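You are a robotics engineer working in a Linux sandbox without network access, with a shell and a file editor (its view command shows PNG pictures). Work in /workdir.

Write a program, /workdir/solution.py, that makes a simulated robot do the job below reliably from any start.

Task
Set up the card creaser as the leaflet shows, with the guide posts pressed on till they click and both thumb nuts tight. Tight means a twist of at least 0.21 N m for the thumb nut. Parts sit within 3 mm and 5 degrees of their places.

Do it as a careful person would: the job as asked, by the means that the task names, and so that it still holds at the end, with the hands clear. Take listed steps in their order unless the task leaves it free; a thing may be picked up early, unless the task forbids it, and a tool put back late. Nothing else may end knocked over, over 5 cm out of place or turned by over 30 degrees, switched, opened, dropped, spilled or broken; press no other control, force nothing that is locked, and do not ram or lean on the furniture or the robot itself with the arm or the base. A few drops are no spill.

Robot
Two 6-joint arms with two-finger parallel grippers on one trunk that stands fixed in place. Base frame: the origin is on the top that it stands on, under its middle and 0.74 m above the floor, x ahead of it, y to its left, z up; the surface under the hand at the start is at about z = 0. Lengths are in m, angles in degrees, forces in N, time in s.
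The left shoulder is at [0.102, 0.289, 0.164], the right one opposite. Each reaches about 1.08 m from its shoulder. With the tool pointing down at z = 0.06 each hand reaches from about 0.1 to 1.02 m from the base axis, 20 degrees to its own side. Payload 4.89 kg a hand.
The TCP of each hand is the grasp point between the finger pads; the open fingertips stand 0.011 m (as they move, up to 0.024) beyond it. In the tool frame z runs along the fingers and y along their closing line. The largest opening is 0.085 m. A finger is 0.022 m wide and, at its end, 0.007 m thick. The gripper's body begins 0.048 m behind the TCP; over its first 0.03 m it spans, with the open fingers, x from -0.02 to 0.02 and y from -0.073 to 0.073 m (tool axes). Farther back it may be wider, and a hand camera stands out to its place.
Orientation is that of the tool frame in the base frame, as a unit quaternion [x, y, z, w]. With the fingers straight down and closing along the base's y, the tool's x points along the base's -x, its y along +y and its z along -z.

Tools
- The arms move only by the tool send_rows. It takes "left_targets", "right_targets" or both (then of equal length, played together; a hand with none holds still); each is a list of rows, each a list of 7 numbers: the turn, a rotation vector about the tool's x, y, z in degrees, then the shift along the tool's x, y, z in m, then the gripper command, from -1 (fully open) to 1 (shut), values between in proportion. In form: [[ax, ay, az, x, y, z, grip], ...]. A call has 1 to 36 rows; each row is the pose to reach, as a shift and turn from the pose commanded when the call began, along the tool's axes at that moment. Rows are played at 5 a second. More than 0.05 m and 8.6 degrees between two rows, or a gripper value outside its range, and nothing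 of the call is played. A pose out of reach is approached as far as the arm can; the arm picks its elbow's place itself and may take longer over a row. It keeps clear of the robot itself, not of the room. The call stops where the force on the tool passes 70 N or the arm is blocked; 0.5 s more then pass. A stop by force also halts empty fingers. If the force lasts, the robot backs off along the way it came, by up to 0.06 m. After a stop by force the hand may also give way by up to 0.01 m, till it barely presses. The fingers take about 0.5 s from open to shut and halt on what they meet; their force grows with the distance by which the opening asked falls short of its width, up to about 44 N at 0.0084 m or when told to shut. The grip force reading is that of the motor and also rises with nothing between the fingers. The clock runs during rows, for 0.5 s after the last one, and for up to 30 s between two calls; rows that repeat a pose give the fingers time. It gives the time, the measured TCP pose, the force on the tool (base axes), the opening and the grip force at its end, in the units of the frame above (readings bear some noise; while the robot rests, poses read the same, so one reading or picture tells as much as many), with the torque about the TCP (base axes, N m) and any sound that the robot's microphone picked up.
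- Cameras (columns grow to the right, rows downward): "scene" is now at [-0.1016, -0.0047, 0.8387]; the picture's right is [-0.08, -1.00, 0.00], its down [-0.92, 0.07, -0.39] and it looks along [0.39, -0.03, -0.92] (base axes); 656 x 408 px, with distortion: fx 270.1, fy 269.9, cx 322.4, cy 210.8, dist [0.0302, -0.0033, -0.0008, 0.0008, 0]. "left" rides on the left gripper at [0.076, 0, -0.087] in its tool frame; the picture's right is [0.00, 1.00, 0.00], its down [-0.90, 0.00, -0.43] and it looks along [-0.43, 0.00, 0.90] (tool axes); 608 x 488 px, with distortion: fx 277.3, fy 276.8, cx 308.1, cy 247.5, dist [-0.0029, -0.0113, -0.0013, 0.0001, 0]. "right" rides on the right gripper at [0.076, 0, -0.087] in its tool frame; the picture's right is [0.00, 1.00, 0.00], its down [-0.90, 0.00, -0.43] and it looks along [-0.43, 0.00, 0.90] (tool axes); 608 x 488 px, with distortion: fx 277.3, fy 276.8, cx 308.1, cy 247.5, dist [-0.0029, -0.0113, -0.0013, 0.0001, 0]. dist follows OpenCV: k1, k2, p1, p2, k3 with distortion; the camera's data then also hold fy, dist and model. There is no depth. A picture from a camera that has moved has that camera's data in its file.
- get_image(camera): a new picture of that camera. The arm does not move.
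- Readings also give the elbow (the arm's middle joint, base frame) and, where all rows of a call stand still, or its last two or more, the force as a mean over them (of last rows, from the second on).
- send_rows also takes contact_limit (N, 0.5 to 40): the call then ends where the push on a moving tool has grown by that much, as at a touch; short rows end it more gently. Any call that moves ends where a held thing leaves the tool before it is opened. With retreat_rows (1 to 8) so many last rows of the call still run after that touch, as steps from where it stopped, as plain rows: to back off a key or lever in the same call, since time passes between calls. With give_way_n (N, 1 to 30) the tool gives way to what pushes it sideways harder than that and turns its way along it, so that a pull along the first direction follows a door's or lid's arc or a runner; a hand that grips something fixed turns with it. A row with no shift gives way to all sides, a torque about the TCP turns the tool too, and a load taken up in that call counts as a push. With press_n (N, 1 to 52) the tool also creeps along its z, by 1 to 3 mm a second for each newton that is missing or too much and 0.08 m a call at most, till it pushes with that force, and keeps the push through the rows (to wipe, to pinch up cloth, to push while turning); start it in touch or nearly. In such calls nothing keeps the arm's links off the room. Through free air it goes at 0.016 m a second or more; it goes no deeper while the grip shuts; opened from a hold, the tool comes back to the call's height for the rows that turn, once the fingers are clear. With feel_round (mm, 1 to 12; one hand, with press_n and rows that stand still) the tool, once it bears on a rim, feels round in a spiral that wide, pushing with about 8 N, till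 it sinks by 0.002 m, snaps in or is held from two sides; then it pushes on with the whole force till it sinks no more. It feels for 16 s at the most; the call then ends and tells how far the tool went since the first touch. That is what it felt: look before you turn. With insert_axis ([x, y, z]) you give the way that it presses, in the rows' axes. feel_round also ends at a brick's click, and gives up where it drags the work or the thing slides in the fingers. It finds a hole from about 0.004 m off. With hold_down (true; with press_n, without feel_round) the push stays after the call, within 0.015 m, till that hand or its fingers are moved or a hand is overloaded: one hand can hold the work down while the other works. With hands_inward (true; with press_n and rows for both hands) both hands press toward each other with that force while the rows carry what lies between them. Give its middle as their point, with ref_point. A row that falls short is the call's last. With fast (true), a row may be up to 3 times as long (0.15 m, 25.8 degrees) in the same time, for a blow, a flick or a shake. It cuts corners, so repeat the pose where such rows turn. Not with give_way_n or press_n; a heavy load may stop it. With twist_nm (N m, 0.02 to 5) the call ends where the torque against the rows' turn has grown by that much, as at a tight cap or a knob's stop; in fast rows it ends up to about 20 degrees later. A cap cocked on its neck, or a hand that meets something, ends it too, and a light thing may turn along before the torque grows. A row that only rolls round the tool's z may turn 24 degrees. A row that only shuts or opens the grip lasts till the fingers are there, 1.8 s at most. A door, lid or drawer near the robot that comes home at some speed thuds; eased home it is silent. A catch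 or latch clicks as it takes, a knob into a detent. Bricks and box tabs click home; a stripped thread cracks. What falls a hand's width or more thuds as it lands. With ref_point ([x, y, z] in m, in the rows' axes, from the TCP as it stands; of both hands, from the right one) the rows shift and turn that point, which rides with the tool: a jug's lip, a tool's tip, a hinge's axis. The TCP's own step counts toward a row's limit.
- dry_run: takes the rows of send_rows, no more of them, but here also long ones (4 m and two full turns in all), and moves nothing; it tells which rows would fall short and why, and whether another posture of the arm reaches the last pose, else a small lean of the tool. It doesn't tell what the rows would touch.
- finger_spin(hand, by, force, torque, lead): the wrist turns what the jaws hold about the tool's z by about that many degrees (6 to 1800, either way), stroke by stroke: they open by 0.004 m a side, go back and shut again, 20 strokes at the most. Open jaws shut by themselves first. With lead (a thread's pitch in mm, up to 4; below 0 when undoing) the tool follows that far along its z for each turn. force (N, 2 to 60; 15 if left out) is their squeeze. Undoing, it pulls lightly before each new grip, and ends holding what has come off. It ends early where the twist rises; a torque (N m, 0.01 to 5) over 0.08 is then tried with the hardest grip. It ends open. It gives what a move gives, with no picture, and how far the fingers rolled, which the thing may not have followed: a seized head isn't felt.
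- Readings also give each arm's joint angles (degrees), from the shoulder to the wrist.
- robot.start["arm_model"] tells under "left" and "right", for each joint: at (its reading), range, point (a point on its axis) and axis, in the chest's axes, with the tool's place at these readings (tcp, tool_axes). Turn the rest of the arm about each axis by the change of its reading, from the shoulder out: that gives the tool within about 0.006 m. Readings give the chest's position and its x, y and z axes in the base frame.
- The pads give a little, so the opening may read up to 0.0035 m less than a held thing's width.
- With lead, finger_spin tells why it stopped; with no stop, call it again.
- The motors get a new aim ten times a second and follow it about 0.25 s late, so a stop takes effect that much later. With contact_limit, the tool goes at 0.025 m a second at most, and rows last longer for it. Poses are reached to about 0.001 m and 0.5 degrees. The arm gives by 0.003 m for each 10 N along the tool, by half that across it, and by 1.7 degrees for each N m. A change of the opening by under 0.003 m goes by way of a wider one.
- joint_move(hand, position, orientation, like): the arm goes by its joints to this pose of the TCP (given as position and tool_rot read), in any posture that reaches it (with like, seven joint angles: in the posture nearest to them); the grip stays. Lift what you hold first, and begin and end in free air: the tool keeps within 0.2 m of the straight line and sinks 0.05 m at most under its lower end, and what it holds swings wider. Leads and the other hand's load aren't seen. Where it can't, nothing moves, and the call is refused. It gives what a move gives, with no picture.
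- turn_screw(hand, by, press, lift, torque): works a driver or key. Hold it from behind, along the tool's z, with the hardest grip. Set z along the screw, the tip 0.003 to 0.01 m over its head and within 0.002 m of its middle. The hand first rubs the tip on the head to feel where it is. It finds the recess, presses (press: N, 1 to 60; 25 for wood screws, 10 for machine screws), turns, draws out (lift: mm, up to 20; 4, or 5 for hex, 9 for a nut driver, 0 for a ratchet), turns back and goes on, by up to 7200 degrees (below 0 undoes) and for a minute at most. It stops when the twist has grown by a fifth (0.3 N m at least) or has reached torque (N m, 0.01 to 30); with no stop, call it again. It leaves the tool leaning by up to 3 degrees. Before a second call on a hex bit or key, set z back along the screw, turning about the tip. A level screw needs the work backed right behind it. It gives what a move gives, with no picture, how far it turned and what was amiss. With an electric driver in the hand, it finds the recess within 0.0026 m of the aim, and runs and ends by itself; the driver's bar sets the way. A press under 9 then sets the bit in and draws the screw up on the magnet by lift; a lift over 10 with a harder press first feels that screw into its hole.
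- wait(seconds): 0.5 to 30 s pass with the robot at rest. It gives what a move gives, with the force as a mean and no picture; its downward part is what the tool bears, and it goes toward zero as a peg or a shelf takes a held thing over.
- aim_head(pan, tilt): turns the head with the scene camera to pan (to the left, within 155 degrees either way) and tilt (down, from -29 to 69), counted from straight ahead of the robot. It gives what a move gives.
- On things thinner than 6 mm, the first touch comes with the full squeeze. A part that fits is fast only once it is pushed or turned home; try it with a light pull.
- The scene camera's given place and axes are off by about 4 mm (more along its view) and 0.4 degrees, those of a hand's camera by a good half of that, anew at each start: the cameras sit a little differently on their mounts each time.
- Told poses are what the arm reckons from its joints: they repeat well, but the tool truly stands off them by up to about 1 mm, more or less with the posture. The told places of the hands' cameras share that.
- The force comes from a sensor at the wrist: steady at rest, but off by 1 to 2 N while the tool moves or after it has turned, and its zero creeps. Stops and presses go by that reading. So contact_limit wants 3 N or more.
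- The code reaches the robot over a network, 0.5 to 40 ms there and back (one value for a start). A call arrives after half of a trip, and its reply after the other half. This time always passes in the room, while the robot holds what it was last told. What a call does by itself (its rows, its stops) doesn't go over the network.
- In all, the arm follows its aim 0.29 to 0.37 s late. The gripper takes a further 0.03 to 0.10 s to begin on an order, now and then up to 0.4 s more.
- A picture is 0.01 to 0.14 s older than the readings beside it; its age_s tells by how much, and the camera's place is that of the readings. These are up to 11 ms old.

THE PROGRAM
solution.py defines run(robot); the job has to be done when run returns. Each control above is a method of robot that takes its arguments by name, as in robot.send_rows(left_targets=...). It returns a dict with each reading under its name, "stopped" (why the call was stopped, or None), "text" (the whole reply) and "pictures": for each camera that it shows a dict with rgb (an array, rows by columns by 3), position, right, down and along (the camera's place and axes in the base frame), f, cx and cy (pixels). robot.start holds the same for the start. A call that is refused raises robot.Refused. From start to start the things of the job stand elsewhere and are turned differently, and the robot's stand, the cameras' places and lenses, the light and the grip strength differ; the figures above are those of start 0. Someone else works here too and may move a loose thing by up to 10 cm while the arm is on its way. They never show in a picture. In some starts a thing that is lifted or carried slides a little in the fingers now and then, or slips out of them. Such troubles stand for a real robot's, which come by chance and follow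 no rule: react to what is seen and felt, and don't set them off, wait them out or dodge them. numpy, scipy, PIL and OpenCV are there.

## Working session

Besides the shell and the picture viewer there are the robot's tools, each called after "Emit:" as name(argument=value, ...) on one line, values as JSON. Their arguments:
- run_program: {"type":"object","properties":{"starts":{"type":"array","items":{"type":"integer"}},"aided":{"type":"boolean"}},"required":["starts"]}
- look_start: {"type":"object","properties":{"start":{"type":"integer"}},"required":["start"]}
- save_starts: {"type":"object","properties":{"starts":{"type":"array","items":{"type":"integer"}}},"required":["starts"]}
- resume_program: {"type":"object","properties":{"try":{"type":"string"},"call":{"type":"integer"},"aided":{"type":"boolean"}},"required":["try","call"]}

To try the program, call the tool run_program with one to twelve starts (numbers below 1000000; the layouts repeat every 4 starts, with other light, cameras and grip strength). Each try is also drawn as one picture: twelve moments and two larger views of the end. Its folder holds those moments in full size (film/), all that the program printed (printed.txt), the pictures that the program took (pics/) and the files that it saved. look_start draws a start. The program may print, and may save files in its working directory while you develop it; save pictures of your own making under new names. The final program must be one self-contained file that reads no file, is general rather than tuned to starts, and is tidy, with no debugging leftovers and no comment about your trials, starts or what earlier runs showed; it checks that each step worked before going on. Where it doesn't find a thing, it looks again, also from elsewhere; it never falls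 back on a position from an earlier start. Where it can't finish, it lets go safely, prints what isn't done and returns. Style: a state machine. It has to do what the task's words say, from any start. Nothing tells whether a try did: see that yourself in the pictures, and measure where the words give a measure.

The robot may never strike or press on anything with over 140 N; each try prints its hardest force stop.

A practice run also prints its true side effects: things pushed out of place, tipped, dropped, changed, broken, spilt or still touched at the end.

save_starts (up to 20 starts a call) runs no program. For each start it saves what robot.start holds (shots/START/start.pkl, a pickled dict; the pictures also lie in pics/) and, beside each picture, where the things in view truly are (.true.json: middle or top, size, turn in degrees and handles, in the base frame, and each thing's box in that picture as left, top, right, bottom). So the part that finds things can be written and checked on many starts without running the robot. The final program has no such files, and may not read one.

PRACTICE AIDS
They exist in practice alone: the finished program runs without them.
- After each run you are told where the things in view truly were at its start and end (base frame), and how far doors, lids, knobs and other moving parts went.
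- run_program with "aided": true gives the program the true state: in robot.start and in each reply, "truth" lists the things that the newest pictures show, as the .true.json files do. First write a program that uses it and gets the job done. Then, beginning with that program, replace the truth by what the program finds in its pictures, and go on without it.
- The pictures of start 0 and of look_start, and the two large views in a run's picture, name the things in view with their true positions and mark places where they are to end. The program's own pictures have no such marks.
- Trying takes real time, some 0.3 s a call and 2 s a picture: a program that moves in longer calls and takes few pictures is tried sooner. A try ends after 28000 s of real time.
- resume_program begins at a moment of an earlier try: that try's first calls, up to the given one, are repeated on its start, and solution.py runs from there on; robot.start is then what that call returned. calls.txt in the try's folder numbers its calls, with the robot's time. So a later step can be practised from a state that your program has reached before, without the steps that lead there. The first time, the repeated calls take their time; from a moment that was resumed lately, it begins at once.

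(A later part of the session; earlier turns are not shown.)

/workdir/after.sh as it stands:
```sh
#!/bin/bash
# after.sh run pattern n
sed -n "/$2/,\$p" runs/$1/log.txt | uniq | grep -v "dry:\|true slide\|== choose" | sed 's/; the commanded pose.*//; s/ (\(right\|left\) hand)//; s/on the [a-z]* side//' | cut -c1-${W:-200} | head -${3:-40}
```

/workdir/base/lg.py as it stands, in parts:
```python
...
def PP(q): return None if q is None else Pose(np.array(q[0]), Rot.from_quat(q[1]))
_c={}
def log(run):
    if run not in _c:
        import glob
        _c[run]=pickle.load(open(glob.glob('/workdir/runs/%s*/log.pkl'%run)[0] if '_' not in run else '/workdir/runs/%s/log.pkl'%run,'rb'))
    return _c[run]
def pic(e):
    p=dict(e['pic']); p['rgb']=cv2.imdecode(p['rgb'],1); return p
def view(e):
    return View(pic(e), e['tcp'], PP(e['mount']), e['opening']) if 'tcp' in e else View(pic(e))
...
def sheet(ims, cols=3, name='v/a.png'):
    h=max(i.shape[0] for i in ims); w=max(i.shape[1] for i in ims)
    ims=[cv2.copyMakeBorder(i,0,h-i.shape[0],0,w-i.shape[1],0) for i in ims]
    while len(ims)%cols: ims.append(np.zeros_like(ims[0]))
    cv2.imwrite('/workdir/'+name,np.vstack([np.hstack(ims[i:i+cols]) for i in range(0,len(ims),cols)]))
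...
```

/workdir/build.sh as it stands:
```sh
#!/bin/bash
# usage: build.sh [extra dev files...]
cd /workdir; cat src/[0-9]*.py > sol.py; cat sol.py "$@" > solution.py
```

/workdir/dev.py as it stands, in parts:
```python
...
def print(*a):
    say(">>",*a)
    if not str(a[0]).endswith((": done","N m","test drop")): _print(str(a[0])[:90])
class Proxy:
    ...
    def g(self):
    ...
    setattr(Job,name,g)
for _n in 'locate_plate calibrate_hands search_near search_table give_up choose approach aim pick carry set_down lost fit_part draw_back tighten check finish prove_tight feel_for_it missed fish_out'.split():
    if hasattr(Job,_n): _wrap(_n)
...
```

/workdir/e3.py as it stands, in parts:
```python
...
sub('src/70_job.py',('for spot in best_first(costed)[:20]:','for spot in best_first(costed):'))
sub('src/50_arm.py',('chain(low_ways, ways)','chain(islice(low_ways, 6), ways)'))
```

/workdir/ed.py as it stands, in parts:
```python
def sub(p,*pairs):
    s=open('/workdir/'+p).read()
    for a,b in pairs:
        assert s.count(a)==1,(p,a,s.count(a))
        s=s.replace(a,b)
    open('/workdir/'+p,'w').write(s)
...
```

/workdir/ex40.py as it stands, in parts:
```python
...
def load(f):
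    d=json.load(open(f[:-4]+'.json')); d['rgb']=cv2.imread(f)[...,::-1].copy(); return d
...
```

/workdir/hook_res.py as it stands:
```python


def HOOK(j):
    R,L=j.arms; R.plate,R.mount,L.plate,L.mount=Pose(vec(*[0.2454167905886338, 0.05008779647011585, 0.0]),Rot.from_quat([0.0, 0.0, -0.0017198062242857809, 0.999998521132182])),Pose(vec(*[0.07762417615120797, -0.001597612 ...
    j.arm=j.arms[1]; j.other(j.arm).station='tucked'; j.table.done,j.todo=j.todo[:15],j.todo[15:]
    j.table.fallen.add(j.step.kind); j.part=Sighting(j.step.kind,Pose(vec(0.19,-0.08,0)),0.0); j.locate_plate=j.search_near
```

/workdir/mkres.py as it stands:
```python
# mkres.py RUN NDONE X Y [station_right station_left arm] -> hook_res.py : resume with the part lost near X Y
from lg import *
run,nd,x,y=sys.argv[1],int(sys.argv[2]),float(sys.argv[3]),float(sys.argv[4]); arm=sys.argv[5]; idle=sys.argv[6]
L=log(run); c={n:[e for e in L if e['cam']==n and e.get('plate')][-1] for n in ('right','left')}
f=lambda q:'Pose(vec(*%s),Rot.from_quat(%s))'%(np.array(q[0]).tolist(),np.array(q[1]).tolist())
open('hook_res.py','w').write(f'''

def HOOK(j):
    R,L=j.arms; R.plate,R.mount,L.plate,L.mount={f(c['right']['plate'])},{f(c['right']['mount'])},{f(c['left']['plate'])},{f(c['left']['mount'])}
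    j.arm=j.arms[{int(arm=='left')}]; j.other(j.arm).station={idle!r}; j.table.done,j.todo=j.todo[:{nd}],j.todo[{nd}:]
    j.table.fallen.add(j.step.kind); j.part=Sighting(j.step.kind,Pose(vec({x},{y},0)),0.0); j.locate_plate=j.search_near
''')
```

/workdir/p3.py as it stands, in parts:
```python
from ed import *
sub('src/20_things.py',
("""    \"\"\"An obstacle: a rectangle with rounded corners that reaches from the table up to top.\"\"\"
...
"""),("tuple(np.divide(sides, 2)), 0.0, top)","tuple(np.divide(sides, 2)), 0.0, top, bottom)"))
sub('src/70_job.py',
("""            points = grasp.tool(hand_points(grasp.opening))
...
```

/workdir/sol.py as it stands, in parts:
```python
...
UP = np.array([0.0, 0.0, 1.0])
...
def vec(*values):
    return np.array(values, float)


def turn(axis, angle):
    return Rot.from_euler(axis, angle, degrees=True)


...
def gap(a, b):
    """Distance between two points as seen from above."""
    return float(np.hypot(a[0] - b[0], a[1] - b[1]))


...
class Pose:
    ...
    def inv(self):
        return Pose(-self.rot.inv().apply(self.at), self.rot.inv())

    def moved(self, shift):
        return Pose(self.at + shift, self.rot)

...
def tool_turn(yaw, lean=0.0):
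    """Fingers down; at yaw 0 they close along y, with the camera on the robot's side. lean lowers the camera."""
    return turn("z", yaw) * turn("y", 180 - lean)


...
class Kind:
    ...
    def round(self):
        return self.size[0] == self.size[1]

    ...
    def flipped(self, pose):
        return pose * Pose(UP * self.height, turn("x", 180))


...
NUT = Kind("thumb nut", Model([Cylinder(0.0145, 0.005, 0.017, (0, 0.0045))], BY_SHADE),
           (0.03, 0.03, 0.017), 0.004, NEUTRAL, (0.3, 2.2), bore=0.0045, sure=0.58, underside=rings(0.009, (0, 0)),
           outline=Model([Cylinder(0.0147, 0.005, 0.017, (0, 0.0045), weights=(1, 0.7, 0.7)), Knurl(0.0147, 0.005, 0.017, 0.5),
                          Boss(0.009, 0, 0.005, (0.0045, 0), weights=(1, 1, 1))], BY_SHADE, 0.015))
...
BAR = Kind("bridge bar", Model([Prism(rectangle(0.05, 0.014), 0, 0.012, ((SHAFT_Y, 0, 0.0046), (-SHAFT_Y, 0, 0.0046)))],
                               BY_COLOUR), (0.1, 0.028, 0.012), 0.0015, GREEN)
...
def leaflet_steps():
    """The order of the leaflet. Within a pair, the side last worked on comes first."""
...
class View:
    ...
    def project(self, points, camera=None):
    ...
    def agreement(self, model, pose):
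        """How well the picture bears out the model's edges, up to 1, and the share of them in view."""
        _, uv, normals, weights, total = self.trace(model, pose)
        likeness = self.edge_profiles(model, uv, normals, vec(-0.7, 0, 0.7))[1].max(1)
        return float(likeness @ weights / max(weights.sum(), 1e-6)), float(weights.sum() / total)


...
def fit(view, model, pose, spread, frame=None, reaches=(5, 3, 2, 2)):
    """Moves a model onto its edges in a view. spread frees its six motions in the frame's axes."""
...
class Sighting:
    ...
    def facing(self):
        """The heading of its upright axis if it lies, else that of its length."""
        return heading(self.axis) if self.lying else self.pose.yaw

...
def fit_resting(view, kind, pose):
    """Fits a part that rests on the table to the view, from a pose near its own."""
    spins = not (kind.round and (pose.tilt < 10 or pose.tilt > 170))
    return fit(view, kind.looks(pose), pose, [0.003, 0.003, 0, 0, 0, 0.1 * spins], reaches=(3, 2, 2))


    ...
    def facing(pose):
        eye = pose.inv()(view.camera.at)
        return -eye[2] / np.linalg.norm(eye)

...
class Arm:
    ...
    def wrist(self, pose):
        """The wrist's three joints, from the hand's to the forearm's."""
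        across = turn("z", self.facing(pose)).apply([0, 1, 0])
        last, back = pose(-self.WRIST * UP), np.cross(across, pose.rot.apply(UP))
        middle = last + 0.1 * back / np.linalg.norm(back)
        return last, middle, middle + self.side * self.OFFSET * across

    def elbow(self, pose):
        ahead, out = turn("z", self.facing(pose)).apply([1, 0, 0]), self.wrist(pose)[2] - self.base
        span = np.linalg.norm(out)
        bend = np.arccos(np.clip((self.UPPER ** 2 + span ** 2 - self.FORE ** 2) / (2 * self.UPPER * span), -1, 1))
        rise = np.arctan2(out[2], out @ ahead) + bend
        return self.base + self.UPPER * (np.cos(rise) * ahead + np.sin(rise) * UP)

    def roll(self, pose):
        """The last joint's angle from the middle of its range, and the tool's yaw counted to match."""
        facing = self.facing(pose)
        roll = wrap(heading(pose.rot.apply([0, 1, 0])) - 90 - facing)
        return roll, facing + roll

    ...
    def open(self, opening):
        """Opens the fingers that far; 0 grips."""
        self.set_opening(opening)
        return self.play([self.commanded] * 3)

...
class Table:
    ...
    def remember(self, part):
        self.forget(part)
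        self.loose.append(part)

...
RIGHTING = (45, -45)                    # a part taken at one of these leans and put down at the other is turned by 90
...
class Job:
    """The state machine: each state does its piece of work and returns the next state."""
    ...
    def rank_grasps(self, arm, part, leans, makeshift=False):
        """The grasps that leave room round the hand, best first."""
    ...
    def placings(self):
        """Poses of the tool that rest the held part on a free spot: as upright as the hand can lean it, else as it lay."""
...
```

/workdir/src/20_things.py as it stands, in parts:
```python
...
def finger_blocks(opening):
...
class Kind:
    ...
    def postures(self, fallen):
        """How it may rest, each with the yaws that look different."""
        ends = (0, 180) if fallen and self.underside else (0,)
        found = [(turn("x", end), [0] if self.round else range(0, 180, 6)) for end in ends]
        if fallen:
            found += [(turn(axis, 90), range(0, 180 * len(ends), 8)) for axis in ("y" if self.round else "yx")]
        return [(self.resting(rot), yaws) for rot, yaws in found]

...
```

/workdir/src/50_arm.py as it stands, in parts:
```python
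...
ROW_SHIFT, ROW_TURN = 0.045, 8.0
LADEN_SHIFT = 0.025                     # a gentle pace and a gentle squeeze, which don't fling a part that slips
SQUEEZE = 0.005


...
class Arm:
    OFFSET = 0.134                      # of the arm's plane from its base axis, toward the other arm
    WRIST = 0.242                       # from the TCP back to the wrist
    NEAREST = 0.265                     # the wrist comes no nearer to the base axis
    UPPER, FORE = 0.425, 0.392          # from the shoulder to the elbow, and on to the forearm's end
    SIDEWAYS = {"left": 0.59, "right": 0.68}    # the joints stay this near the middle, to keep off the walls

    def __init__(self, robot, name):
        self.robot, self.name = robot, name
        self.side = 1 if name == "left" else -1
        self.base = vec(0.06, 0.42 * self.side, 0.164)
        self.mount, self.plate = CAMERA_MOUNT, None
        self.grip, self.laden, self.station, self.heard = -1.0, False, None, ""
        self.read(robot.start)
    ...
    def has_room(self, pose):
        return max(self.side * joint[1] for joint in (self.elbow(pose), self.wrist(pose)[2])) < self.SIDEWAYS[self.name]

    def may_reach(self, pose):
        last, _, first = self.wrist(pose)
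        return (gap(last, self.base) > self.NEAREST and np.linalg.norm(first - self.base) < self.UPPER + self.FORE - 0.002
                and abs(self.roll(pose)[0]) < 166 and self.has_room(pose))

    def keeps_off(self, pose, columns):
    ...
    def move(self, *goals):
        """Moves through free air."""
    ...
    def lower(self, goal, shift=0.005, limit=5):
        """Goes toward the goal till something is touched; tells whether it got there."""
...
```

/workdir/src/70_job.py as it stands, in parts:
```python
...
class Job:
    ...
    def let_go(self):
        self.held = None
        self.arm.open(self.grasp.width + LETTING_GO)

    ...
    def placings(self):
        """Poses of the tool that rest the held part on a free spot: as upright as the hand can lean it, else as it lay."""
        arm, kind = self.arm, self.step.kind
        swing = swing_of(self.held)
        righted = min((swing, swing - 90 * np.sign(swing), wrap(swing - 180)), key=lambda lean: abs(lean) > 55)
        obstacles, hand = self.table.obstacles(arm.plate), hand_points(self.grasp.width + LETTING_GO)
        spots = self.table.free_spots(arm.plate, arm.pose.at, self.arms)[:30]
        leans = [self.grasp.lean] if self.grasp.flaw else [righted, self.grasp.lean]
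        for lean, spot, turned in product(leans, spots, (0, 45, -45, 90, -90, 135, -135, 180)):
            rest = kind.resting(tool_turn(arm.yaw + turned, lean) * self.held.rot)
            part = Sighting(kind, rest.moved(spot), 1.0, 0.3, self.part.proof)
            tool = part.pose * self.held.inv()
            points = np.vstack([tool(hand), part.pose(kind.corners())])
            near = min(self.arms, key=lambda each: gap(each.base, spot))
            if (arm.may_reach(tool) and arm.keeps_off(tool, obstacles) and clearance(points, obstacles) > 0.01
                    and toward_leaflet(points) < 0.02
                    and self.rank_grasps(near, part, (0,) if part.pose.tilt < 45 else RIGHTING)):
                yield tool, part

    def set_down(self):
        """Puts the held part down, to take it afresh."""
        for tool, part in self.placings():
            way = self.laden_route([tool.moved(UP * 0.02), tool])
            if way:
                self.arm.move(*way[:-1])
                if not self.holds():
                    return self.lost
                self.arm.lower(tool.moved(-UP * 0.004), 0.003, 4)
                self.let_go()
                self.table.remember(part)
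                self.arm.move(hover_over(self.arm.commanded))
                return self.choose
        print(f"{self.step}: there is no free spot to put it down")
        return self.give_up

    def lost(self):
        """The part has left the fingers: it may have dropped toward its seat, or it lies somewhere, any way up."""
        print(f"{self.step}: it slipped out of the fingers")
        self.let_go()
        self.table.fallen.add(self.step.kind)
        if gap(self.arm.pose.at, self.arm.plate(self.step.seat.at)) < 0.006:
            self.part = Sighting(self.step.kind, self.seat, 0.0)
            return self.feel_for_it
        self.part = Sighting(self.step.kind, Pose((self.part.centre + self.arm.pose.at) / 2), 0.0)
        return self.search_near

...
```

Emit:
run_program(starts=[4,5,6,7], aided=true)

```text
start 4: the program ran to its end; ended at 976 s after 610 calls; force stops 0; side effects: none; picture: runs/027_start4/film.png
truly, at the start (base frame, m): red spacer middle [0.313, 0.21, 0.019], turned -97.0 degrees; ridged wheel middle [0.114, 0.239, 0.007], turned -68.0 degrees; blue spacer middle [0.338, 0.328, 0.034], turned -90.0 degrees; ridged wheel middle [0.276, 0.272, 0.007], turned -84.0 degrees; yellow spacer middle [0.361, 0.061, 0.009], turned -104.0 degrees; red spacer middle [0.084, -0.046, 0.019], turned -122.0 degrees; grooved wheel middle [0.068, -0.119, 0.007], turned -103.0 degrees; blue spacer middle [0.302, -0.308, 0.034], turned -114.0 degrees; grooved wheel middle [0.216, -0.203, 0.007], turned -121.0 degrees; yellow spacer middle [0.295, -0.111, 0.009], turned -122.0 degrees; card guide middle [0.44, 0.125, 0.023], turned -105.0 degrees; bridge bar middle [0.424, -0.14, 0.006], turned -115.0 degrees; guide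 post middle [0.199, 0.246, 0.024], turned -89.0 degrees; guide post middle [0.343, -0.232, 0.024], turned -93.0 degrees; thumb nut middle [0.12, -0.213, 0.009], turned -70.0 degrees; leaflet middle [0.646, -0.035, 0.133], turned -93.0 degrees
truly, at the end (base frame, m): ridged wheel middle [0.245, 0.075, 0.14], turned 144.0 degrees; blue spacer middle [0.245, 0.075, 0.099], turned -79.0 degrees; ridged wheel middle [0.245, 0.075, 0.058], turned 135.0 degrees; yellow spacer middle [0.245, 0.075, 0.156], turned -20.0 degrees; grooved wheel middle [0.245, 0.024, 0.14], turned -102.0 degrees; blue spacer middle [0.245, 0.025, 0.099], turned -113.0 degrees; grooved wheel middle [0.245, 0.025, 0.058], turned -127.0 degrees; yellow spacer middle [0.245, 0.025, 0.156], turned -90.0 degrees; card guide middle [0.189, 0.05, 0.037], turned -90.0 degrees; bridge bar middle [0.08, 0.259, 0.014], turned 152.0 degrees; thumb nut middle [0.12, -0.213, 0.009], turned -70.0 degrees
yellow spacer on the black side: it slipped out of the fingers
bridge bar: it slipped out of the fingers
bridge bar: there is no free spot to put it down
not done: bridge bar, thumb nut on the amber side, thumb nut on the black side

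start 5: the program ran to its end; ended at 1818 s after 929 calls; force stops 0; side effects: none; picture: runs/027_start5/film.png
truly, at the start (base frame, m): red spacer middle [0.068, 0.1, 0.019], turned -100.0 degrees; ridged wheel middle [0.104, 0.166, 0.007], turned -80.0 degrees; blue spacer middle [0.381, 0.35, 0.034], turned -64.0 degrees; ridged wheel middle [0.27, 0.277, 0.007], turned -93.0 degrees; yellow spacer middle [0.184, 0.181, 0.009], turned -125.0 degrees; red spacer middle [0.089, -0.028, 0.019], turned -100.0 degrees; grooved wheel middle [0.084, -0.103, 0.007], turned -63.0 degrees; blue spacer middle [0.258, -0.3, 0.034], turned -89.0 degrees; grooved wheel middle [0.352, -0.162, 0.007], turned -90.0 degrees; yellow spacer middle [0.214, -0.148, 0.009], turned -117.0 degrees; card guide middle [0.416, 0.189, 0.023], turned -69.0 degrees; bridge bar middle [0.363, -0.021, 0.006], turned -114.0 degrees; guide post middle [0.321, 0.373, 0.024], turned -60.0 degrees; guide post middle [0.265, -0.199, 0.024], turned -129.0 degrees; thumb nut middle [0.17, -0.295, 0.009], turned -69.0 degrees; leaflet middle [0.599, 0.123, 0.133], turned -77.0 degrees
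truly, at the end (base frame, m): ridged wheel middle [0.245, 0.075, 0.14], turned -170.0 degrees; blue spacer middle [0.245, 0.075, 0.099], turned -65.0 degrees; ridged wheel middle [0.245, 0.075, 0.058], turned 129.0 degrees; yellow spacer middle [0.245, 0.075, 0.156], turned -125.0 degrees; grooved wheel middle [0.245, 0.025, 0.14], turned -63.0 degrees; blue spacer middle [0.245, 0.025, 0.099], turned 74.0 degrees; grooved wheel middle [0.245, 0.025, 0.058], turned -91.0 degrees; yellow spacer middle [0.245, 0.024, 0.156], turned -117.0 degrees; card guide middle [0.189, 0.049, 0.037], turned -90.0 degrees; bridge bar middle [0.245, 0.05, 0.172], turned -90.0 degrees; thumb nut middle [0.245, 0.075, 0.186], turned -39.0 degrees; thumb nut middle [0.245, 0.025, 0.186], turned 103.0 degrees; leaflet middle [0.599, 0.123, 0.133], turned -77.0 degrees
red spacer on the amber side: it slipped out of the fingers
blue spacer on the black side: it slipped out of the fingers
thumb nut on the amber side: it slipped out of the fingers
the card creaser is set up

start 6: the program ran to its end; ended at 1323 s after 801 calls; force stops 0; side effects: none; picture: runs/027_start6/film.png
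truly, at the start (base frame, m): red spacer middle [0.085, 0.085, 0.019], turned -66.0 degrees; ridged wheel middle [0.176, 0.276, 0.007], turned -90.0 degrees; blue spacer middle [0.37, 0.298, 0.034], turned -90.0 degrees; ridged wheel middle [0.264, 0.291, 0.007], turned -92.0 degrees; yellow spacer middle [0.324, 0.198, 0.009], turned -91.0 degrees; red spacer middle [0.065, -0.058, 0.019], turned -115.0 degrees; grooved wheel middle [0.099, -0.135, 0.007], turned -116.0 degrees; blue spacer middle [0.361, -0.195, 0.034], turned -70.0 degrees; grooved wheel middle [0.32, -0.12, 0.007], turned -102.0 degrees; yellow spacer middle [0.239, -0.096, 0.009], turned -88.0 degrees; card guide middle [0.405, 0.119, 0.023], turned -71.0 degrees; bridge bar middle [0.403, -0.04, 0.006], turned -121.0 degrees; guide post middle [0.201, 0.224, 0.024], turned -78.0 degrees; guide post middle [0.294, -0.236, 0.024], turned -67.0 degrees; thumb nut middle [0.2, -0.24, 0.009], turned -95.0 degrees; leaflet middle [0.636, 0.163, 0.133], turned -93.0 degrees
truly, at the end (base frame, m): ridged wheel middle [0.245, 0.075, 0.14], turned 45.0 degrees; blue spacer middle [0.245, 0.075, 0.099], turned -90.0 degrees; ridged wheel middle [0.245, 0.075, 0.058], turned 123.0 degrees; yellow spacer middle [0.245, 0.075, 0.156], turned -91.0 degrees; grooved wheel middle [0.245, 0.025, 0.058], turned -117.0 degrees; blue spacer middle [0.245, 0.025, 0.099], turned -72.0 degrees; grooved wheel middle [0.245, 0.025, 0.14], turned -117.0 degrees; yellow spacer middle [0.245, 0.025, 0.156], turned -88.0 degrees; card guide middle [0.189, 0.05, 0.037], turned -90.0 degrees; bridge bar middle [0.643, -0.141, 0.006], turned 173.0 degrees; thumb nut middle [0.103, 0.274, 0.009], turned -59.0 degrees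; thumb nut middle [0.2, -0.24, 0.009], turned -95.0 degrees; leaflet middle [0.636, 0.163, 0.133], turned -93.0 degrees
guide post on the black side: it slipped out of the fingers
guide post on the amber side: it slipped out of the fingers
bridge bar: it slipped out of the fingers
no bridge bar is to be seen
not done: bridge bar, thumb nut on the amber side, thumb nut on the black side

start 7: the program ran to its end; ended at 1642 s after 754 calls; force stops 0; side effects: none; picture: runs/027_start7/film.png
truly, at the start (base frame, m): red spacer middle [0.127, 0.088, 0.019], turned -67.0 degrees; ridged wheel middle [0.084, 0.188, 0.007], turned -62.0 degrees; blue spacer middle [0.353, 0.39, 0.034], turned -88.0 degrees; ridged wheel middle [0.2, 0.272, 0.007], turned -118.0 degrees; yellow spacer middle [0.27, 0.175, 0.009], turned -79.0 degrees; red spacer middle [0.116, -0.048, 0.019], turned -86.0 degrees; grooved wheel middle [0.173, -0.207, 0.007], turned -108.0 degrees; blue spacer middle [0.399, -0.277, 0.034], turned -122.0 degrees; grooved wheel middle [0.267, -0.179, 0.007], turned -61.0 degrees; yellow spacer middle [0.283, -0.1, 0.009], turned -75.0 degrees; card guide middle [0.356, 0.157, 0.023], turned -70.0 degrees; bridge bar middle [0.424, -0.034, 0.006], turned -119.0 degrees; guide post middle [0.421, 0.246, 0.024], turned -120.0 degrees; guide post middle [0.35, -0.218, 0.024], turned -93.0 degrees; thumb nut middle [0.106, -0.203, 0.009], turned -104.0 degrees; leaflet middle [0.626, -0.049, 0.133], turned -92.0 degrees
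truly, at the end (base frame, m): red spacer middle [0.245, 0.075, 0.033], turned 13.0 degrees; ridged wheel middle [0.245, 0.076, 0.14], turned -169.0 degrees; blue spacer middle [0.245, 0.075, 0.099], turned -88.0 degrees; ridged wheel middle [0.245, 0.075, 0.058], turned 83.0 degrees; yellow spacer middle [0.245, 0.075, 0.156], turned -78.0 degrees; red spacer middle [0.245, 0.025, 0.032], turned -108.0 degrees; grooved wheel middle [0.245, 0.025, 0.14], turned -72.0 degrees; blue spacer middle [0.245, 0.025, 0.099], turned -123.0 degrees; grooved wheel middle [0.245, 0.025, 0.058], turned -59.0 degrees; yellow spacer middle [0.245, 0.025, 0.156], turned -76.0 degrees; card guide middle [0.189, 0.05, 0.037], turned -90.0 degrees; bridge bar middle [0.245, 0.05, 0.172], turned -90.0 degrees; thumb nut middle [0.245, 0.075, 0.186], turned 24.0 degrees; thumb nut middle [0.245, 0.025, 0.186], turned -7.0 degrees
card guide: it slipped out of the fingers
grooved wheel on the black side: it slipped out of the fingers
bridge bar: the right hand didn't get where it was sent: stopped in row 21 (right hand): t
bridge bar: it slipped out of the fingers
thumb nut on the amber side: the right hand didn't get where it was sent: stopped in row 1
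thumb nut on the amber side: it slipped out of the fingers
thumb nut on the amber side: it slipped out of the fingers
the card creaser is set up
```

```bash
cd /workdir; python3 drops.py 027; W=170 ./after.sh 027_start4 "bridge bar: it slipped" 40; W=170 ./after.sh 027_start6 "DROPPED bridge" 10
```

```text
027_start4 forced yellow spacer from [ 0.29 -0.02  0.24] r=0.08 to (array([ 0.465, -0.013,  0.009]), 'tilt 0', 'went 0.18')
027_start4 forced bridge bar from [0.23 0.09 0.24] r=0.04 to (array([0.05 , 0.275, 0.014]), 'tilt 90', 'went 0.26')
027_start5 forced red spacer from [0.25 0.11 0.26] r=0.06 to (array([0.309, 0.246, 0.014]), 'tilt 90', 'went 0.15')
027_start5 forced blue spacer from [ 0.29 -0.01  0.29] r=0.07 to (array([0.344, 0.016, 0.027]), 'tilt 92', 'went 0.06')
027_start5 forced thumb nut from [0.21 0.1  0.24] r=0.06 to (array([0.245, 0.165, 0.015]), 'tilt 90', 'went 0.08')
027_start6 forced guide post from [0.35 0.03 0.12] r=0.11 to (array([0.35 , 0.009, 0.01 ]), 'tilt 90', 'went 0.02')
027_start6 forced guide post from [0.35 0.07 0.13] r=0.11 to (array([0.358, 0.   , 0.01 ]), 'tilt 90', 'went 0.07')
027_start6 forced bridge bar from [ 0.27 -0.02  0.24] r=0.07 to (array([ 0.643, -0.141,  0.006]), 'tilt 0', 'went 0.40')
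027_start7 forced card guide from [0.14 0.05 0.12] r=0.11 to (array([ 0.121, -0.007,  0.023]), 'tilt 180', 'went 0.06')
027_start7 forced grooved wheel from [ 0.19 -0.01  0.24] r=0.08 to (array([ 0.176, -0.076,  0.007]), 'tilt 180', 'went 0.07')
027_start7 natural bridge bar from [0.33 0.03 0.24] r=0.09 to (array([0.391, 0.008, 0.006]), 'tilt 0', 'went 0.06')
027_start7 natural thumb nut from [0.29 0.23 0.09] r=0.18 to (array([0.233, 0.299, 0.009]), 'tilt 0', 'went 0.10')
027_start7 forced thumb nut from [0.24 0.12 0.24] r=0.07 to (array([0.239, 0.121, 0.023]), 'tilt 0', 'went 0.00')
>> bridge bar: it slipped out of the fingers
  #493 784.2 r 3  [0.2258, 0.0868, 0.2391] yaw 90.2 tilt 0.2 F [-0.69, -0.52, -0.7] Tz 0.0 w 0.0364 
== search_near bridge bar 2
  #494 785.0 r 1  [0.2259, 0.0869, 0.2455] yaw 90.2 tilt 0.2 F [-0.8, -0.7, -1.1] Tz -0.03 w 0.0364 
  #496 786.3 r 3  [0.3253, 0.0232, 0.2507] yaw 90.2 tilt 0.0 F [-0.6, -0.3, -0.3] Tz -0.02 w 0.0848 
  #498 pic 81
  #500 793.6 r 19  [0.3495, -0.0699, 0.2502] yaw -60.0 tilt 0.3 F [5.5, 7.9, 2.2] Tz -0.03 w 0.0848 
  #502 pic 82
  #504 797.8 r 4  [0.3681, -0.051, 0.2499] yaw -29.9 tilt 0.2 F [3.4, 5.6, 1.7] Tz -0.03 w 0.0848 
  #506 pic 83
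== search_table bridge bar 2
  #508 801.8 r 2  [0.3825, -0.0825, 0.2503] yaw -43.8 tilt 0.1 F [4.5, 6.8, 2.0] Tz -0.02 w 0.0848 
  #510 pic 84
    map thumb nut [ 0.1204 -0.2136  0.0085] 0 0 0.87 0.21
    map thumb nut [0.1875 0.3337 0.0085] 0 0 0.69 0.38
    map bridge bar [ 0.2897 -0.0248  0.064 ] 45 90 0.80 0.27
    plate right [0.2442 0.0503 0.    ] 0.12 [-0.004   0.0002  0.0022]
    plate left [0.2446 0.0507 0.    ] -0.15 [ 0.0001 -0.0008 -0.0022]
== approach bridge bar 3
  part [ 0.2897 -0.0248  0.064 ] tilt 90 0.80 head 90 proof 0.00
  #512 807.2 r 8  [0.4253, -0.4103, 0.3804] yaw -20.0 tilt 0.5 F [3.0, 5.6, 1.6] Tz 0.0 w 0.0848 
  #513 813.0 r 26  [-0.095, -0.1929, 0.6992] yaw 94.9 tilt 0.5 F [-0.6, -0.5, -0.8] Tz -0.01 w 0.0848 
  #515 817.5 l 19  [0.2912, -0.0288, 0.1286] yaw -89.9 tilt 15.4 F [-1.2, 0.0, -0.2] Tz -0.04 w 0.0444 
== aim bridge bar 3
  part [ 0.2897 -0.0248  0.064 ] tilt 90 0.80 head 90 proof 0.00
  #517 pic 85
  JUDGE [1.4557 0.0021 0.    ] -0.29
== missed bridge bar 3
== search_near bridge bar 3
  #518 821.5 l 3  [0.2909, -0.028, 0.2452] yaw -89.7 tilt 15.1 F [-1.0, 0.5, -1.1] Tz -0.05 w 0.0444 
  #520 822.5 l 2  [0.2904, -0.0751, 0.25] yaw -89.7 tilt 0.3 F [0.0, -0.2, -1.5] Tz 0.0 w 0.0852 
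  #522 pic 86
  #524 829.4 l 16  [0.3327, 0.0007, 0.2496] yaw 30.3 tilt 0.2 F [0.7, 4.4, 0.5] Tz 0.08 w 0.0852 
  #526 pic 87
== approach bridge bar 4
  part [ 0.206  -0.0243  0.05  ] tilt 90 0.79 head 90 proof 0.00
  #528 837.3 l 20  [0.2065, -0.028, 0.1166] yaw -90.5 tilt 15.3 F [-1.0, -0.4, -0.8] Tz -0.03 w 0.0444 
== aim bridge bar 4
  part [ 0.206  -0.0243  0.05  ] tilt 90 0.79 head 90 proof 0.00
  #530 pic 88
>> DROPPED bridge bar [ 0.2651 -0.017   0.2394]
>> bridge bar: test drop
== lost bridge bar 2
>> bridge bar: it slipped out of the fingers
  #636 1033.2 r 3  [0.2651, -0.017, 0.2394] yaw 89.8 tilt 0.2 F [0.36, 1.04, 0.46] Tz 0.03 w 0.0364 
== search_near bridge bar 2
  #637 1034.0 r 1  [0.2651, -0.0173, 0.2448] yaw 89.8 tilt 0.2 F [0.4, 1.0, -0.3] Tz 0.02 w 0.0364 
  #639 1035.4 r 3  [0.3388, -0.0182, 0.2497] yaw 89.8 tilt 0.4 F [0.8, 1.2, 0.0] Tz 0.04 w 0.0852 
  #641 pic 102
  #643 1042.9 r 19  [0.3631, -0.1119, 0.2497] yaw -60.0 tilt 0.0 F [-1.2, -2.3, -1.0] Tz -0.17 w 0.0852 
```

```bash
cd /workdir && tail -32 runs/027_start4/log.txt | grep -v "dry:" | cut -c1-170; grep -c "dry:" runs/027_start4/log.txt; grep "== \|  part" runs/027_start4/log.txt | sed -n '/lost bridge/,$p' | grep -A1 "== approach" | grep part | cut -c1-80
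```

```text
  #592 948.8 l 24  [0.0965, 0.2522, 0.115] yaw -28.3 tilt 60.2 F [-2.5, -0.4, -1.3] Tz -0.13 w 0.0276 
== aim bridge bar 7
  part [0.05   0.2768 0.014 ] tilt 90 0.70 head 62 proof 0.00
  #594 pic 99
== fish_out bridge bar 7
  part [0.0503 0.2755 0.014 ] tilt 90 0.88 head 62 proof 0.00
  grasp lean -60 flaw 1.0
  #596 952.0 l 1  [0.0967, 0.2509, 0.1146] yaw -28.3 tilt 59.9 F [-2.3, -0.4, -1.9] Tz -0.09 w 0.0276 
  #597 955.6 l 15 {'contact_limit': 5} [0.0964, 0.2512, 0.0444] yaw -27.8 tilt 60.1 F [-0.5, 0.0, 0.6] Tz -0.03 w 0.0276 
  #598 959.1 l 14 {'contact_limit': 5} [0.0662, 0.2674, 0.0243] yaw -27.8 tilt 60.1 F [0.3, 0.4, -0.7] Tz 0.04 w 0.0276 
  #599 960.6 l 3  [0.0663, 0.2667, 0.0243] yaw -27.9 tilt 60.1 F [0.08, 0.52, -0.14] Tz 0.0 w 0.012 
      true slide [-0.2  0.1 -0.5] 90
  #600 962.8 l 8 {'contact_limit': 10} [0.0961, 0.2507, 0.0442] yaw -28.4 tilt 60.0 F [-0.3, -0.4, -1.1] Tz -0.06 w 0.012 
== set_down bridge bar 7
>> bridge bar: there is no free spot to put it down
== give_up bridge bar 7
      true slide [-2.  -0.6 -1.2] 90
  #602 964.7 l 3  [0.0979, 0.2501, 0.1146] yaw -28.3 tilt 59.1 F [4.0, -1.2, -4.6] Tz 0.01 w 0.012 ['the left upper arm leant on something, up to 9 N']
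      true slide [-2.1 -0.1 -1.5] 90
  #603 968.5 l 19 {'contact_limit': 5} [0.0956, 0.2508, 0.0473] yaw -28.4 tilt 59.9 F [0.4, -0.3, -0.8] Tz 0.02 w 0.012 ['the left upper arm leant on something, up to 5 N
      true slide [-2.  -0.4 -1.4] 90
  #604 969.6 l 5 {'contact_limit': 5} [0.0958, 0.251, 0.0443] yaw -28.4 tilt 59.9 F [-0.5, 0.0, -1.1] Tz -0.04 w 0.012 ['stopped in row 3 (left hand): TOUCH']
  #605 971.0 l 3  [0.096, 0.2509, 0.0444] yaw -28.4 tilt 59.9 F [-0.71, 0.11, -0.54] Tz -0.05 w 0.0204 
== finish bridge bar 7
>> not done: bridge bar, thumb nut on the amber side, thumb nut on the black side
  #610 975.8 l 20  [0.4242, 0.4125, 0.3817] yaw 20.1 tilt 0.1 F [1.6, 4.4, 0.8] Tz 0.0 w 0.0204 
12
  part [ 0.2897 -0.0248  0.064 ] tilt 90 0.80 head 90 proof 0.00
  part [ 0.206  -0.0243  0.05  ] tilt 90 0.79 head 90 proof 0.00
  part [ 0.2573 -0.0245  0.05  ] tilt 90 0.78 head 90 proof 0.00
  part [ 0.2562 -0.0245  0.05  ] tilt 90 0.78 head 95 proof 0.00
  part [0.05   0.2768 0.014 ] tilt 90 0.70 head 62 proof 0.00
```

```bash
cd /workdir && ./build.sh && cat > t7.py <<'E'
from lg import *
class R: start=pickle.load(open('shots/2/start.pkl','rb')); Refused=ValueError
j=Job(R()); plate=Pose(vec(0.245,0.05,0))
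for a in j.arms: a.plate=plate
steps=leaflet_steps(); j.table.done=steps[:13]; j.todo=steps[13:]; a=j.arm=j.arms[1]
for z in (0.0243,0.0442,0.1146,0.245):
    P=Pose(vec(0.0979,0.2501,z),tool_turn(-28.3,-60)); print(z,a.elbow(P),a.wrist(P)[2],a.facing(P))
e=log('027_start4')[99]; j.part=Sighting(BAR,PP(e['part']),1)
G=j.rank_grasps(a,j.part,[-60],True); j.grasp=g=G[0]; j.held=g.held; a.pose=a.commanded=g.entry; print(g.tool.at,g.lean,g.width)
P=list(islice(j.placings(),20)); print(len(P))
for t,p in P[:5]: print(t.at,a.roll(t),a.elbow(t))
print(len(j.rank_grasps(a,Sighting(BAR,j.part.pose.moved(vec(0.3,-0.05,0)),1),RIGHTING)))
E
python3 t7.py
```

```text
0.0243 [0.1402 0.3776 0.5792] [0.3009 0.2926 0.2319] -27.878747545129304
0.0442 [0.117  0.3898 0.5841] [0.3009 0.2926 0.2518] -27.878747545129304
0.1146 [0.0468 0.427  0.5887] [0.3009 0.2926 0.3222] -27.878747545129304
0.245 [-0.0276  0.4664  0.5773] [0.3009 0.2926 0.4526] -27.878747545129304
[0.0656 0.2684 0.0242] -60 0.012
0
0
```

```bash
cd /workdir && cat > p2.py <<'E'
from ed import *
sub('src/20_things.py',
("""            found += [(turn(axis, 90), range(0, 180 * len(ends), 8)) for axis in ("y" if self.round else "yx")]
""","""            axes = "y" if self.round else "x" if self.size[0] > 5 * self.height else "yx"   # a long part won't stay on end
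            found += [(turn(axis, 90), range(0, 180 * len(ends), 8)) for axis in axes]
"""))
sub('src/50_arm.py',
("""LADEN_SHIFT = 0.025                     # a gentle pace and a gentle squeeze, which don't fling a part that slips
SQUEEZE = 0.005
""","""LADEN_SHIFT, SQUEEZE = 0.025, 0.005     # parts are carried at a gentle pace and with a moderate grip
"""),
("""    NEAREST = 0.265                     # the wrist comes no nearer to the base axis
""","""    NEAREST = 0.265                     # the wrist comes no nearer to the base axis
    SHOULDER = 0.23                     # nor the fingers, which would meet the shoulder
"""),
("""        return (gap(last, self.base) > self.NEAREST and np.linalg.norm(first - self.base) < self.UPPER + self.FORE - 0.002
                and abs(self.roll(pose)[0]) < 166 and self.has_room(pose))
""","""        return (gap(last, self.base) > self.NEAREST and gap(pose.at, self.base) > self.SHOULDER
                and np.linalg.norm(first - self.base) < self.UPPER + self.FORE - 0.002
                and abs(self.roll(pose)[0]) < 166 and self.has_room(pose))
"""))
sub('src/70_job.py',
("""                    and self.rank_grasps(near, part, (0,) if part.pose.tilt < 45 else RIGHTING)):
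""","""                    and (kind is BAR or self.rank_grasps(near, part, (0,) if part.pose.tilt < 45 else RIGHTING))):
"""),
("""                self.let_go()
                self.table.remember(part)
""","""                self.let_go()
                if part.kind is BAR and part.lying:
                    self.part = part
                    return self.lay_flat
                self.table.remember(part)
"""),
("""    def lost(self):""","""    def lay_flat(self):
        \"\"\"The bar stands on its edge, and is too long to be righted like the others: a nudge at its top lays it down.\"\"\"
        arm = self.arm
        tips = arm.commanded(np.vstack(finger_blocks(arm.opening)))[:, 2].min()
        high = arm.commanded.moved(UP * (BAR.size[1] - 0.006 - tips))
        arm.move(high)
        arm.lower(high.moved(0.03 * self.part.axis))
        return self.search_near

    def lost(self):"""))
sub('dev.py',("missed fish_out","missed fish_out lay_flat"))
E
python3 p2.py && ./build.sh && python3 mkres.py 027_start4 13 0.1 0.22 right parked; ./build.sh dev.py hook_res.py; sed -n '492,494p' runs/027_start4/calls.txt; grep -n "^  #4[0-9][0-9] .* l " runs/027_start4/log.txt | tail -1 | cut -c1-120
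```

```text
492 782.7 s send_rows
493 784.2 s send_rows
494 785.0 s send_rows
553:  #451 728.5 l 7  [0.4251, 0.4098, 0.3801] yaw 20.0 tilt 0.3 F [0.2, 4.8, -0.2] Tz 0.11 w 0.0852 
```

Emit:
resume_program(try="027_start4", call=493, aided=true)

```text
start 4: the program ran to its end; ended at 1685 s after 446 calls; force stops 0; side effects: none; picture: runs/028_start4/film.png
truly, at the start (base frame, m): red spacer middle [0.313, 0.21, 0.019], turned -97.0 degrees; ridged wheel middle [0.114, 0.239, 0.007], turned -68.0 degrees; blue spacer middle [0.338, 0.328, 0.034], turned -90.0 degrees; ridged wheel middle [0.276, 0.272, 0.007], turned -84.0 degrees; yellow spacer middle [0.361, 0.061, 0.009], turned -104.0 degrees; red spacer middle [0.084, -0.046, 0.019], turned -122.0 degrees; grooved wheel middle [0.068, -0.119, 0.007], turned -103.0 degrees; blue spacer middle [0.302, -0.308, 0.034], turned -114.0 degrees; grooved wheel middle [0.216, -0.203, 0.007], turned -121.0 degrees; yellow spacer middle [0.295, -0.111, 0.009], turned -122.0 degrees; card guide middle [0.44, 0.125, 0.023], turned -105.0 degrees; bridge bar middle [0.424, -0.14, 0.006], turned -115.0 degrees; guide post middle [0.199, 0.246, 0.024], turned -89.0 degrees; guide post middle [0.343, -0.232, 0.024], turned -93.0 degrees; thumb nut middle [0.12, -0.213, 0.009], turned -70.0 degrees; leaflet middle [0.646, -0.035, 0.133], turned -93.0 degrees
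truly, at the end (base frame, m): red spacer middle [0.245, 0.075, 0.033], turned -102.0 degrees; ridged wheel middle [0.245, 0.075, 0.14], turned 144.0 degrees; blue spacer middle [0.245, 0.075, 0.099], turned -79.0 degrees; ridged wheel middle [0.245, 0.075, 0.058], turned 135.0 degrees; red spacer middle [0.245, 0.025, 0.032], turned -159.0 degrees; grooved wheel middle [0.245, 0.024, 0.14], turned -102.0 degrees; blue spacer middle [0.245, 0.025, 0.099], turned -113.0 degrees; grooved wheel middle [0.245, 0.025, 0.058], turned -127.0 degrees; card guide middle [0.189, 0.05, 0.037], turned -90.0 degrees; bridge bar middle [0.245, 0.051, 0.172], turned 90.0 degrees; guide post middle [0.301, 0.061, 0.038], turned 131.0 degrees; thumb nut middle [0.245, 0.075, 0.186], turned -8.0 degrees; guide post middle [0.301, 0.039, 0.038], turned -103.0 degrees; thumb nut middle [0.245, 0.025, 0.186], turned -7.0 degrees
thumb nut on the amber side: the right hand didn't get where it was sent: stopped in row 3
thumb nut on the amber side: it slipped out of the fingers
the card creaser is set up
```

```bash
cd /workdir && python3 drops.py 028; grep "== \|  part\|grasp lean\|leant\|>>" runs/028_start4/log.txt | grep -v "== choose" | sed 's/on the [a-z]* side//' | tr '\n' '|' | sed 's/== /\n/g' | cut -c1-150 | head -70
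```

```text
028_start4 natural thumb nut from [0.33 0.19 0.07] r=0.16 to (array([0.368, 0.128, 0.009]), 'tilt 180', 'went 0.07')

search_near bridge bar 0|
search_table bridge bar 0|
approach bridge bar 1|  part [0.0501 0.2768 0.014 ] tilt 90 0.70 head 62 proof 0.00|
aim bridge bar 1|  part [0.0501 0.2768 0.014 ] tilt 90 0.70 head 62 proof 0.00|
fish_out bridge bar 1|  part [0.0494 0.2749 0.014 ] tilt 90 0.81 head 62 proof 0.00|  grasp lean 15 flaw 1.0|
set_down bridge bar 1|
lay_flat bridge bar 1|
search_near bridge bar 1|
approach bridge bar 2|  part [0.3068 0.2359 0.006 ] tilt 0 0.85 head 154 proof 0.00|
aim bridge bar 2|  part [0.3068 0.2359 0.006 ] tilt 0 0.85 head 154 proof 0.00|
pick bridge bar 2|  part [0.3076 0.236  0.006 ] tilt 0 0.93 head 154 proof 0.00|  grasp lean 0 flaw 0.0|
carry bridge bar 2|
fit_part bridge bar 2|
check bridge bar 2|>> bridge bar: done|
approach thumb nut  1|  part [0.1875 0.3333 0.0085] tilt 0 0.73 head 0 proof 0.00|
aim thumb nut  1|  part [0.1875 0.3333 0.0085] tilt 0 0.73 head 0 proof 0.00|
pick thumb nut  1|  part [0.1887 0.333  0.0085] tilt 0 0.91 head 0 proof 0.00|  grasp lean 0 flaw 0.0|
carry thumb nut  1|>> thumb nut : the right hand didn't get where it was sent: stopped in row 36 (right hand): the held thing left the tool; the comma
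lost thumb nut  2|>> thumb nut : it slipped out of the fingers|
search_near thumb nut  2|
search_table thumb nut  2|
approach thumb nut  3|  part [0.3664 0.1286 0.0085] tilt 180 0.77 head 0 proof 1.09|
aim thumb nut  3|  part [0.3664 0.1286 0.0085] tilt 180 0.77 head 0 proof 1.09|
pick thumb nut  3|  part [0.3675 0.1295 0.0085] tilt 180 0.39 head 0 proof 0.84|  grasp lean 45 flaw 0.0|
carry thumb nut  3|
set_down thumb nut  3|
approach thumb nut  4|  part [0.42  0.1   0.015] tilt 90 1.00 head 75 proof 0.84|
aim thumb nut  4|  part [0.42  0.1   0.015] tilt 90 1.00 head 75 proof 0.84|
pick thumb nut  4|  part [0.4194 0.1002 0.015 ] tilt 90 1.00 head 73 proof 0.84|  grasp lean 45 flaw 0.0|
carry thumb nut  4|
set_down thumb nut  4|
approach thumb nut  5|  part [0.42   0.13   0.0085] tilt 0 1.00 head -62 proof 0.84|
aim thumb nut  5|  part [0.42   0.13   0.0085] tilt 0 1.00 head -62 proof 0.84|
pick thumb nut  5|  part [0.4204 0.1288 0.0085] tilt 0 0.80 head 0 proof 0.93|  grasp lean 0 flaw 0.0|
carry thumb nut  5|
fit_part thumb nut  5|
tighten thumb nut  5|
check thumb nut  5|>> thumb nut : done|
approach thumb nut  1|  part [ 0.1196 -0.2126  0.0085] tilt 180 0.84 head 0 proof 1.18|
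aim thumb nut  1|  part [ 0.1196 -0.2126  0.0085] tilt 180 0.84 head 0 proof 1.18|
pick thumb nut  1|  part [ 0.1196 -0.2119  0.0085] tilt 180 0.67 head 0 proof 1.18|  grasp lean 45 flaw 0.0|
carry thumb nut  1|
set_down thumb nut  1|
approach thumb nut  2|  part [ 0.18  -0.14   0.015] tilt 90 1.00 head 180 proof 1.18|
aim thumb nut  2|  part [ 0.18  -0.14   0.015] tilt 90 1.00 head 180 proof 1.18|
pick thumb nut  2|  part [ 0.18   -0.1407  0.015 ] tilt 90 1.00 head -180 proof 1.18|  grasp lean 45 flaw 0.0|
carry thumb nut  2|
set_down thumb nut  2|
approach thumb nut  3|  part [ 0.18   -0.14    0.0085] tilt 0 1.00 head -180 proof 1.18|
aim thumb nut  3|  part [ 0.18   -0.14    0.0085] tilt 0 1.00 head -180 proof 1.18|
approach thumb nut  4|  part [ 0.1797 -0.1401  0.0085] tilt 180 0.82 head 0 proof 1.13|
aim thumb nut  4|  part [ 0.1797 -0.1401  0.0085] tilt 180 0.82 head 0 proof 1.13|
pick thumb nut  4|  part [ 0.1778 -0.1404  0.0085] tilt 180 0.52 head 0 proof 0.87|  grasp lean 45 flaw 0.0|
carry thumb nut  4|
set_down thumb nut  4|
approach thumb nut  5|  part [ 0.18  -0.14   0.015] tilt 90 1.00 head -180 proof 0.87|
aim thumb nut  5|  part [ 0.18  -0.14   0.015] tilt 90 1.00 head -180 proof 0.87|
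pick thumb nut  5|  part [ 0.18   -0.1401  0.015 ] tilt 90 1.00 head -179 proof 0.87|  grasp lean 45 flaw 0.0|
carry thumb nut  5|
set_down thumb nut  5|
approach thumb nut  6|  part [ 0.18   -0.14    0.0085] tilt 0 1.00 head -179 proof 0.87|
aim thumb nut  6|  part [ 0.18   -0.14    0.0085] tilt 0 1.00 head -179 proof 0.87|
pick thumb nut  6|  part [ 0.1801 -0.1399  0.0085] tilt 0 0.83 head 0 proof 0.93|  grasp lean 0 flaw 0.0|
carry thumb nut  6|
fit_part thumb nut  6|
tighten thumb nut  6|
check thumb nut  6|>> thumb nut : done|
prove_tight  0|>> thumb nut : it stands a twist of 0.26 N m|
prove_tight  1|>> thumb nut : it stands a twist of 0.26 N m|
```

```bash
cd /workdir && cat > t8.py <<'E'
from lg import *
import glob,lg
rows=[]; ims=[]
for run in ('028_start4','027_start5','027_start7','026_start40','025_start40','021_start3','021_start46','021_start1','021_start40','024_start1','024_start3','019_start7','017_start4'):
    for i,e in enumerate(log(run)):
        if 'tcp' not in e or not e.get('truth') or e['state'] not in('aim','search_near','search_table') or not e['step'].startswith('thumb'): continue
        for t in e['truth']:
            if t['name']=='thumb nut' and t['centre'][2]<0.03 and (t['tilt']<3 or t['tilt']>177):
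                rows.append((run,i,e,t))
    lg._c.clear()
pickle.dump(rows,open('nutset.pkl','wb')); print(len(rows))
E
python3 t8.py; cat > t9.py <<'E'
from lg import *
rows=pickle.load(open('nutset.pkl','rb')); ims=[]; R={0:[],180:[]}
for run,i,e,t in rows:
    v=view(e); c=np.array(t['centre']); P=NUT.flipped(Pose(c-NUT.middle)); eye=P.inv()(v.camera.at); f=-eye[2]/np.linalg.norm(eye)
    if v.agreement(NUT.model,P)[1]<0.8 or f<0.25: continue
    m=fit(v,NUT.underside,fit_resting(v,NUT,P),[0.002,0.002,0.0005,0,0,0],reaches=(4,3,2)); a=v.agreement(NUT.underside,m)[0]
    k=int(round(t['tilt']/180)*180); R[k].append(round(a,2))
    if (a>0.35 and k==0) or (a<0.7 and k):
        u,w=v.project(c)[0].astype(int); r=int(max(16,0.024*277/np.linalg.norm(eye)))
        im=cv2.resize(cv2.copyMakeBorder(pic(e)['rgb'][...,::-1],r,r,r,r,0)[w:w+2*r,u:u+2*r],(150,150),interpolation=cv2.INTER_CUBIC); cv2.putText(im,'%s T%d %.2f f%.2f'%(run[:3],k,a,f),(2,12),0,0.4,(0,0,255),1); ims.append(im)
for k in R: print(k,len(R[k]),np.percentile(R[k],[0,5,25,50,75,95,100]))
sheet(ims[:32],8)
E
python3 t9.py
```

```text
188
0 84 [-0.3    -0.107  -0.0025  0.08    0.4325  0.5885  0.75  ]
180 18 [0.4   0.519 0.685 0.765 0.865 0.903 0.92 ]
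```

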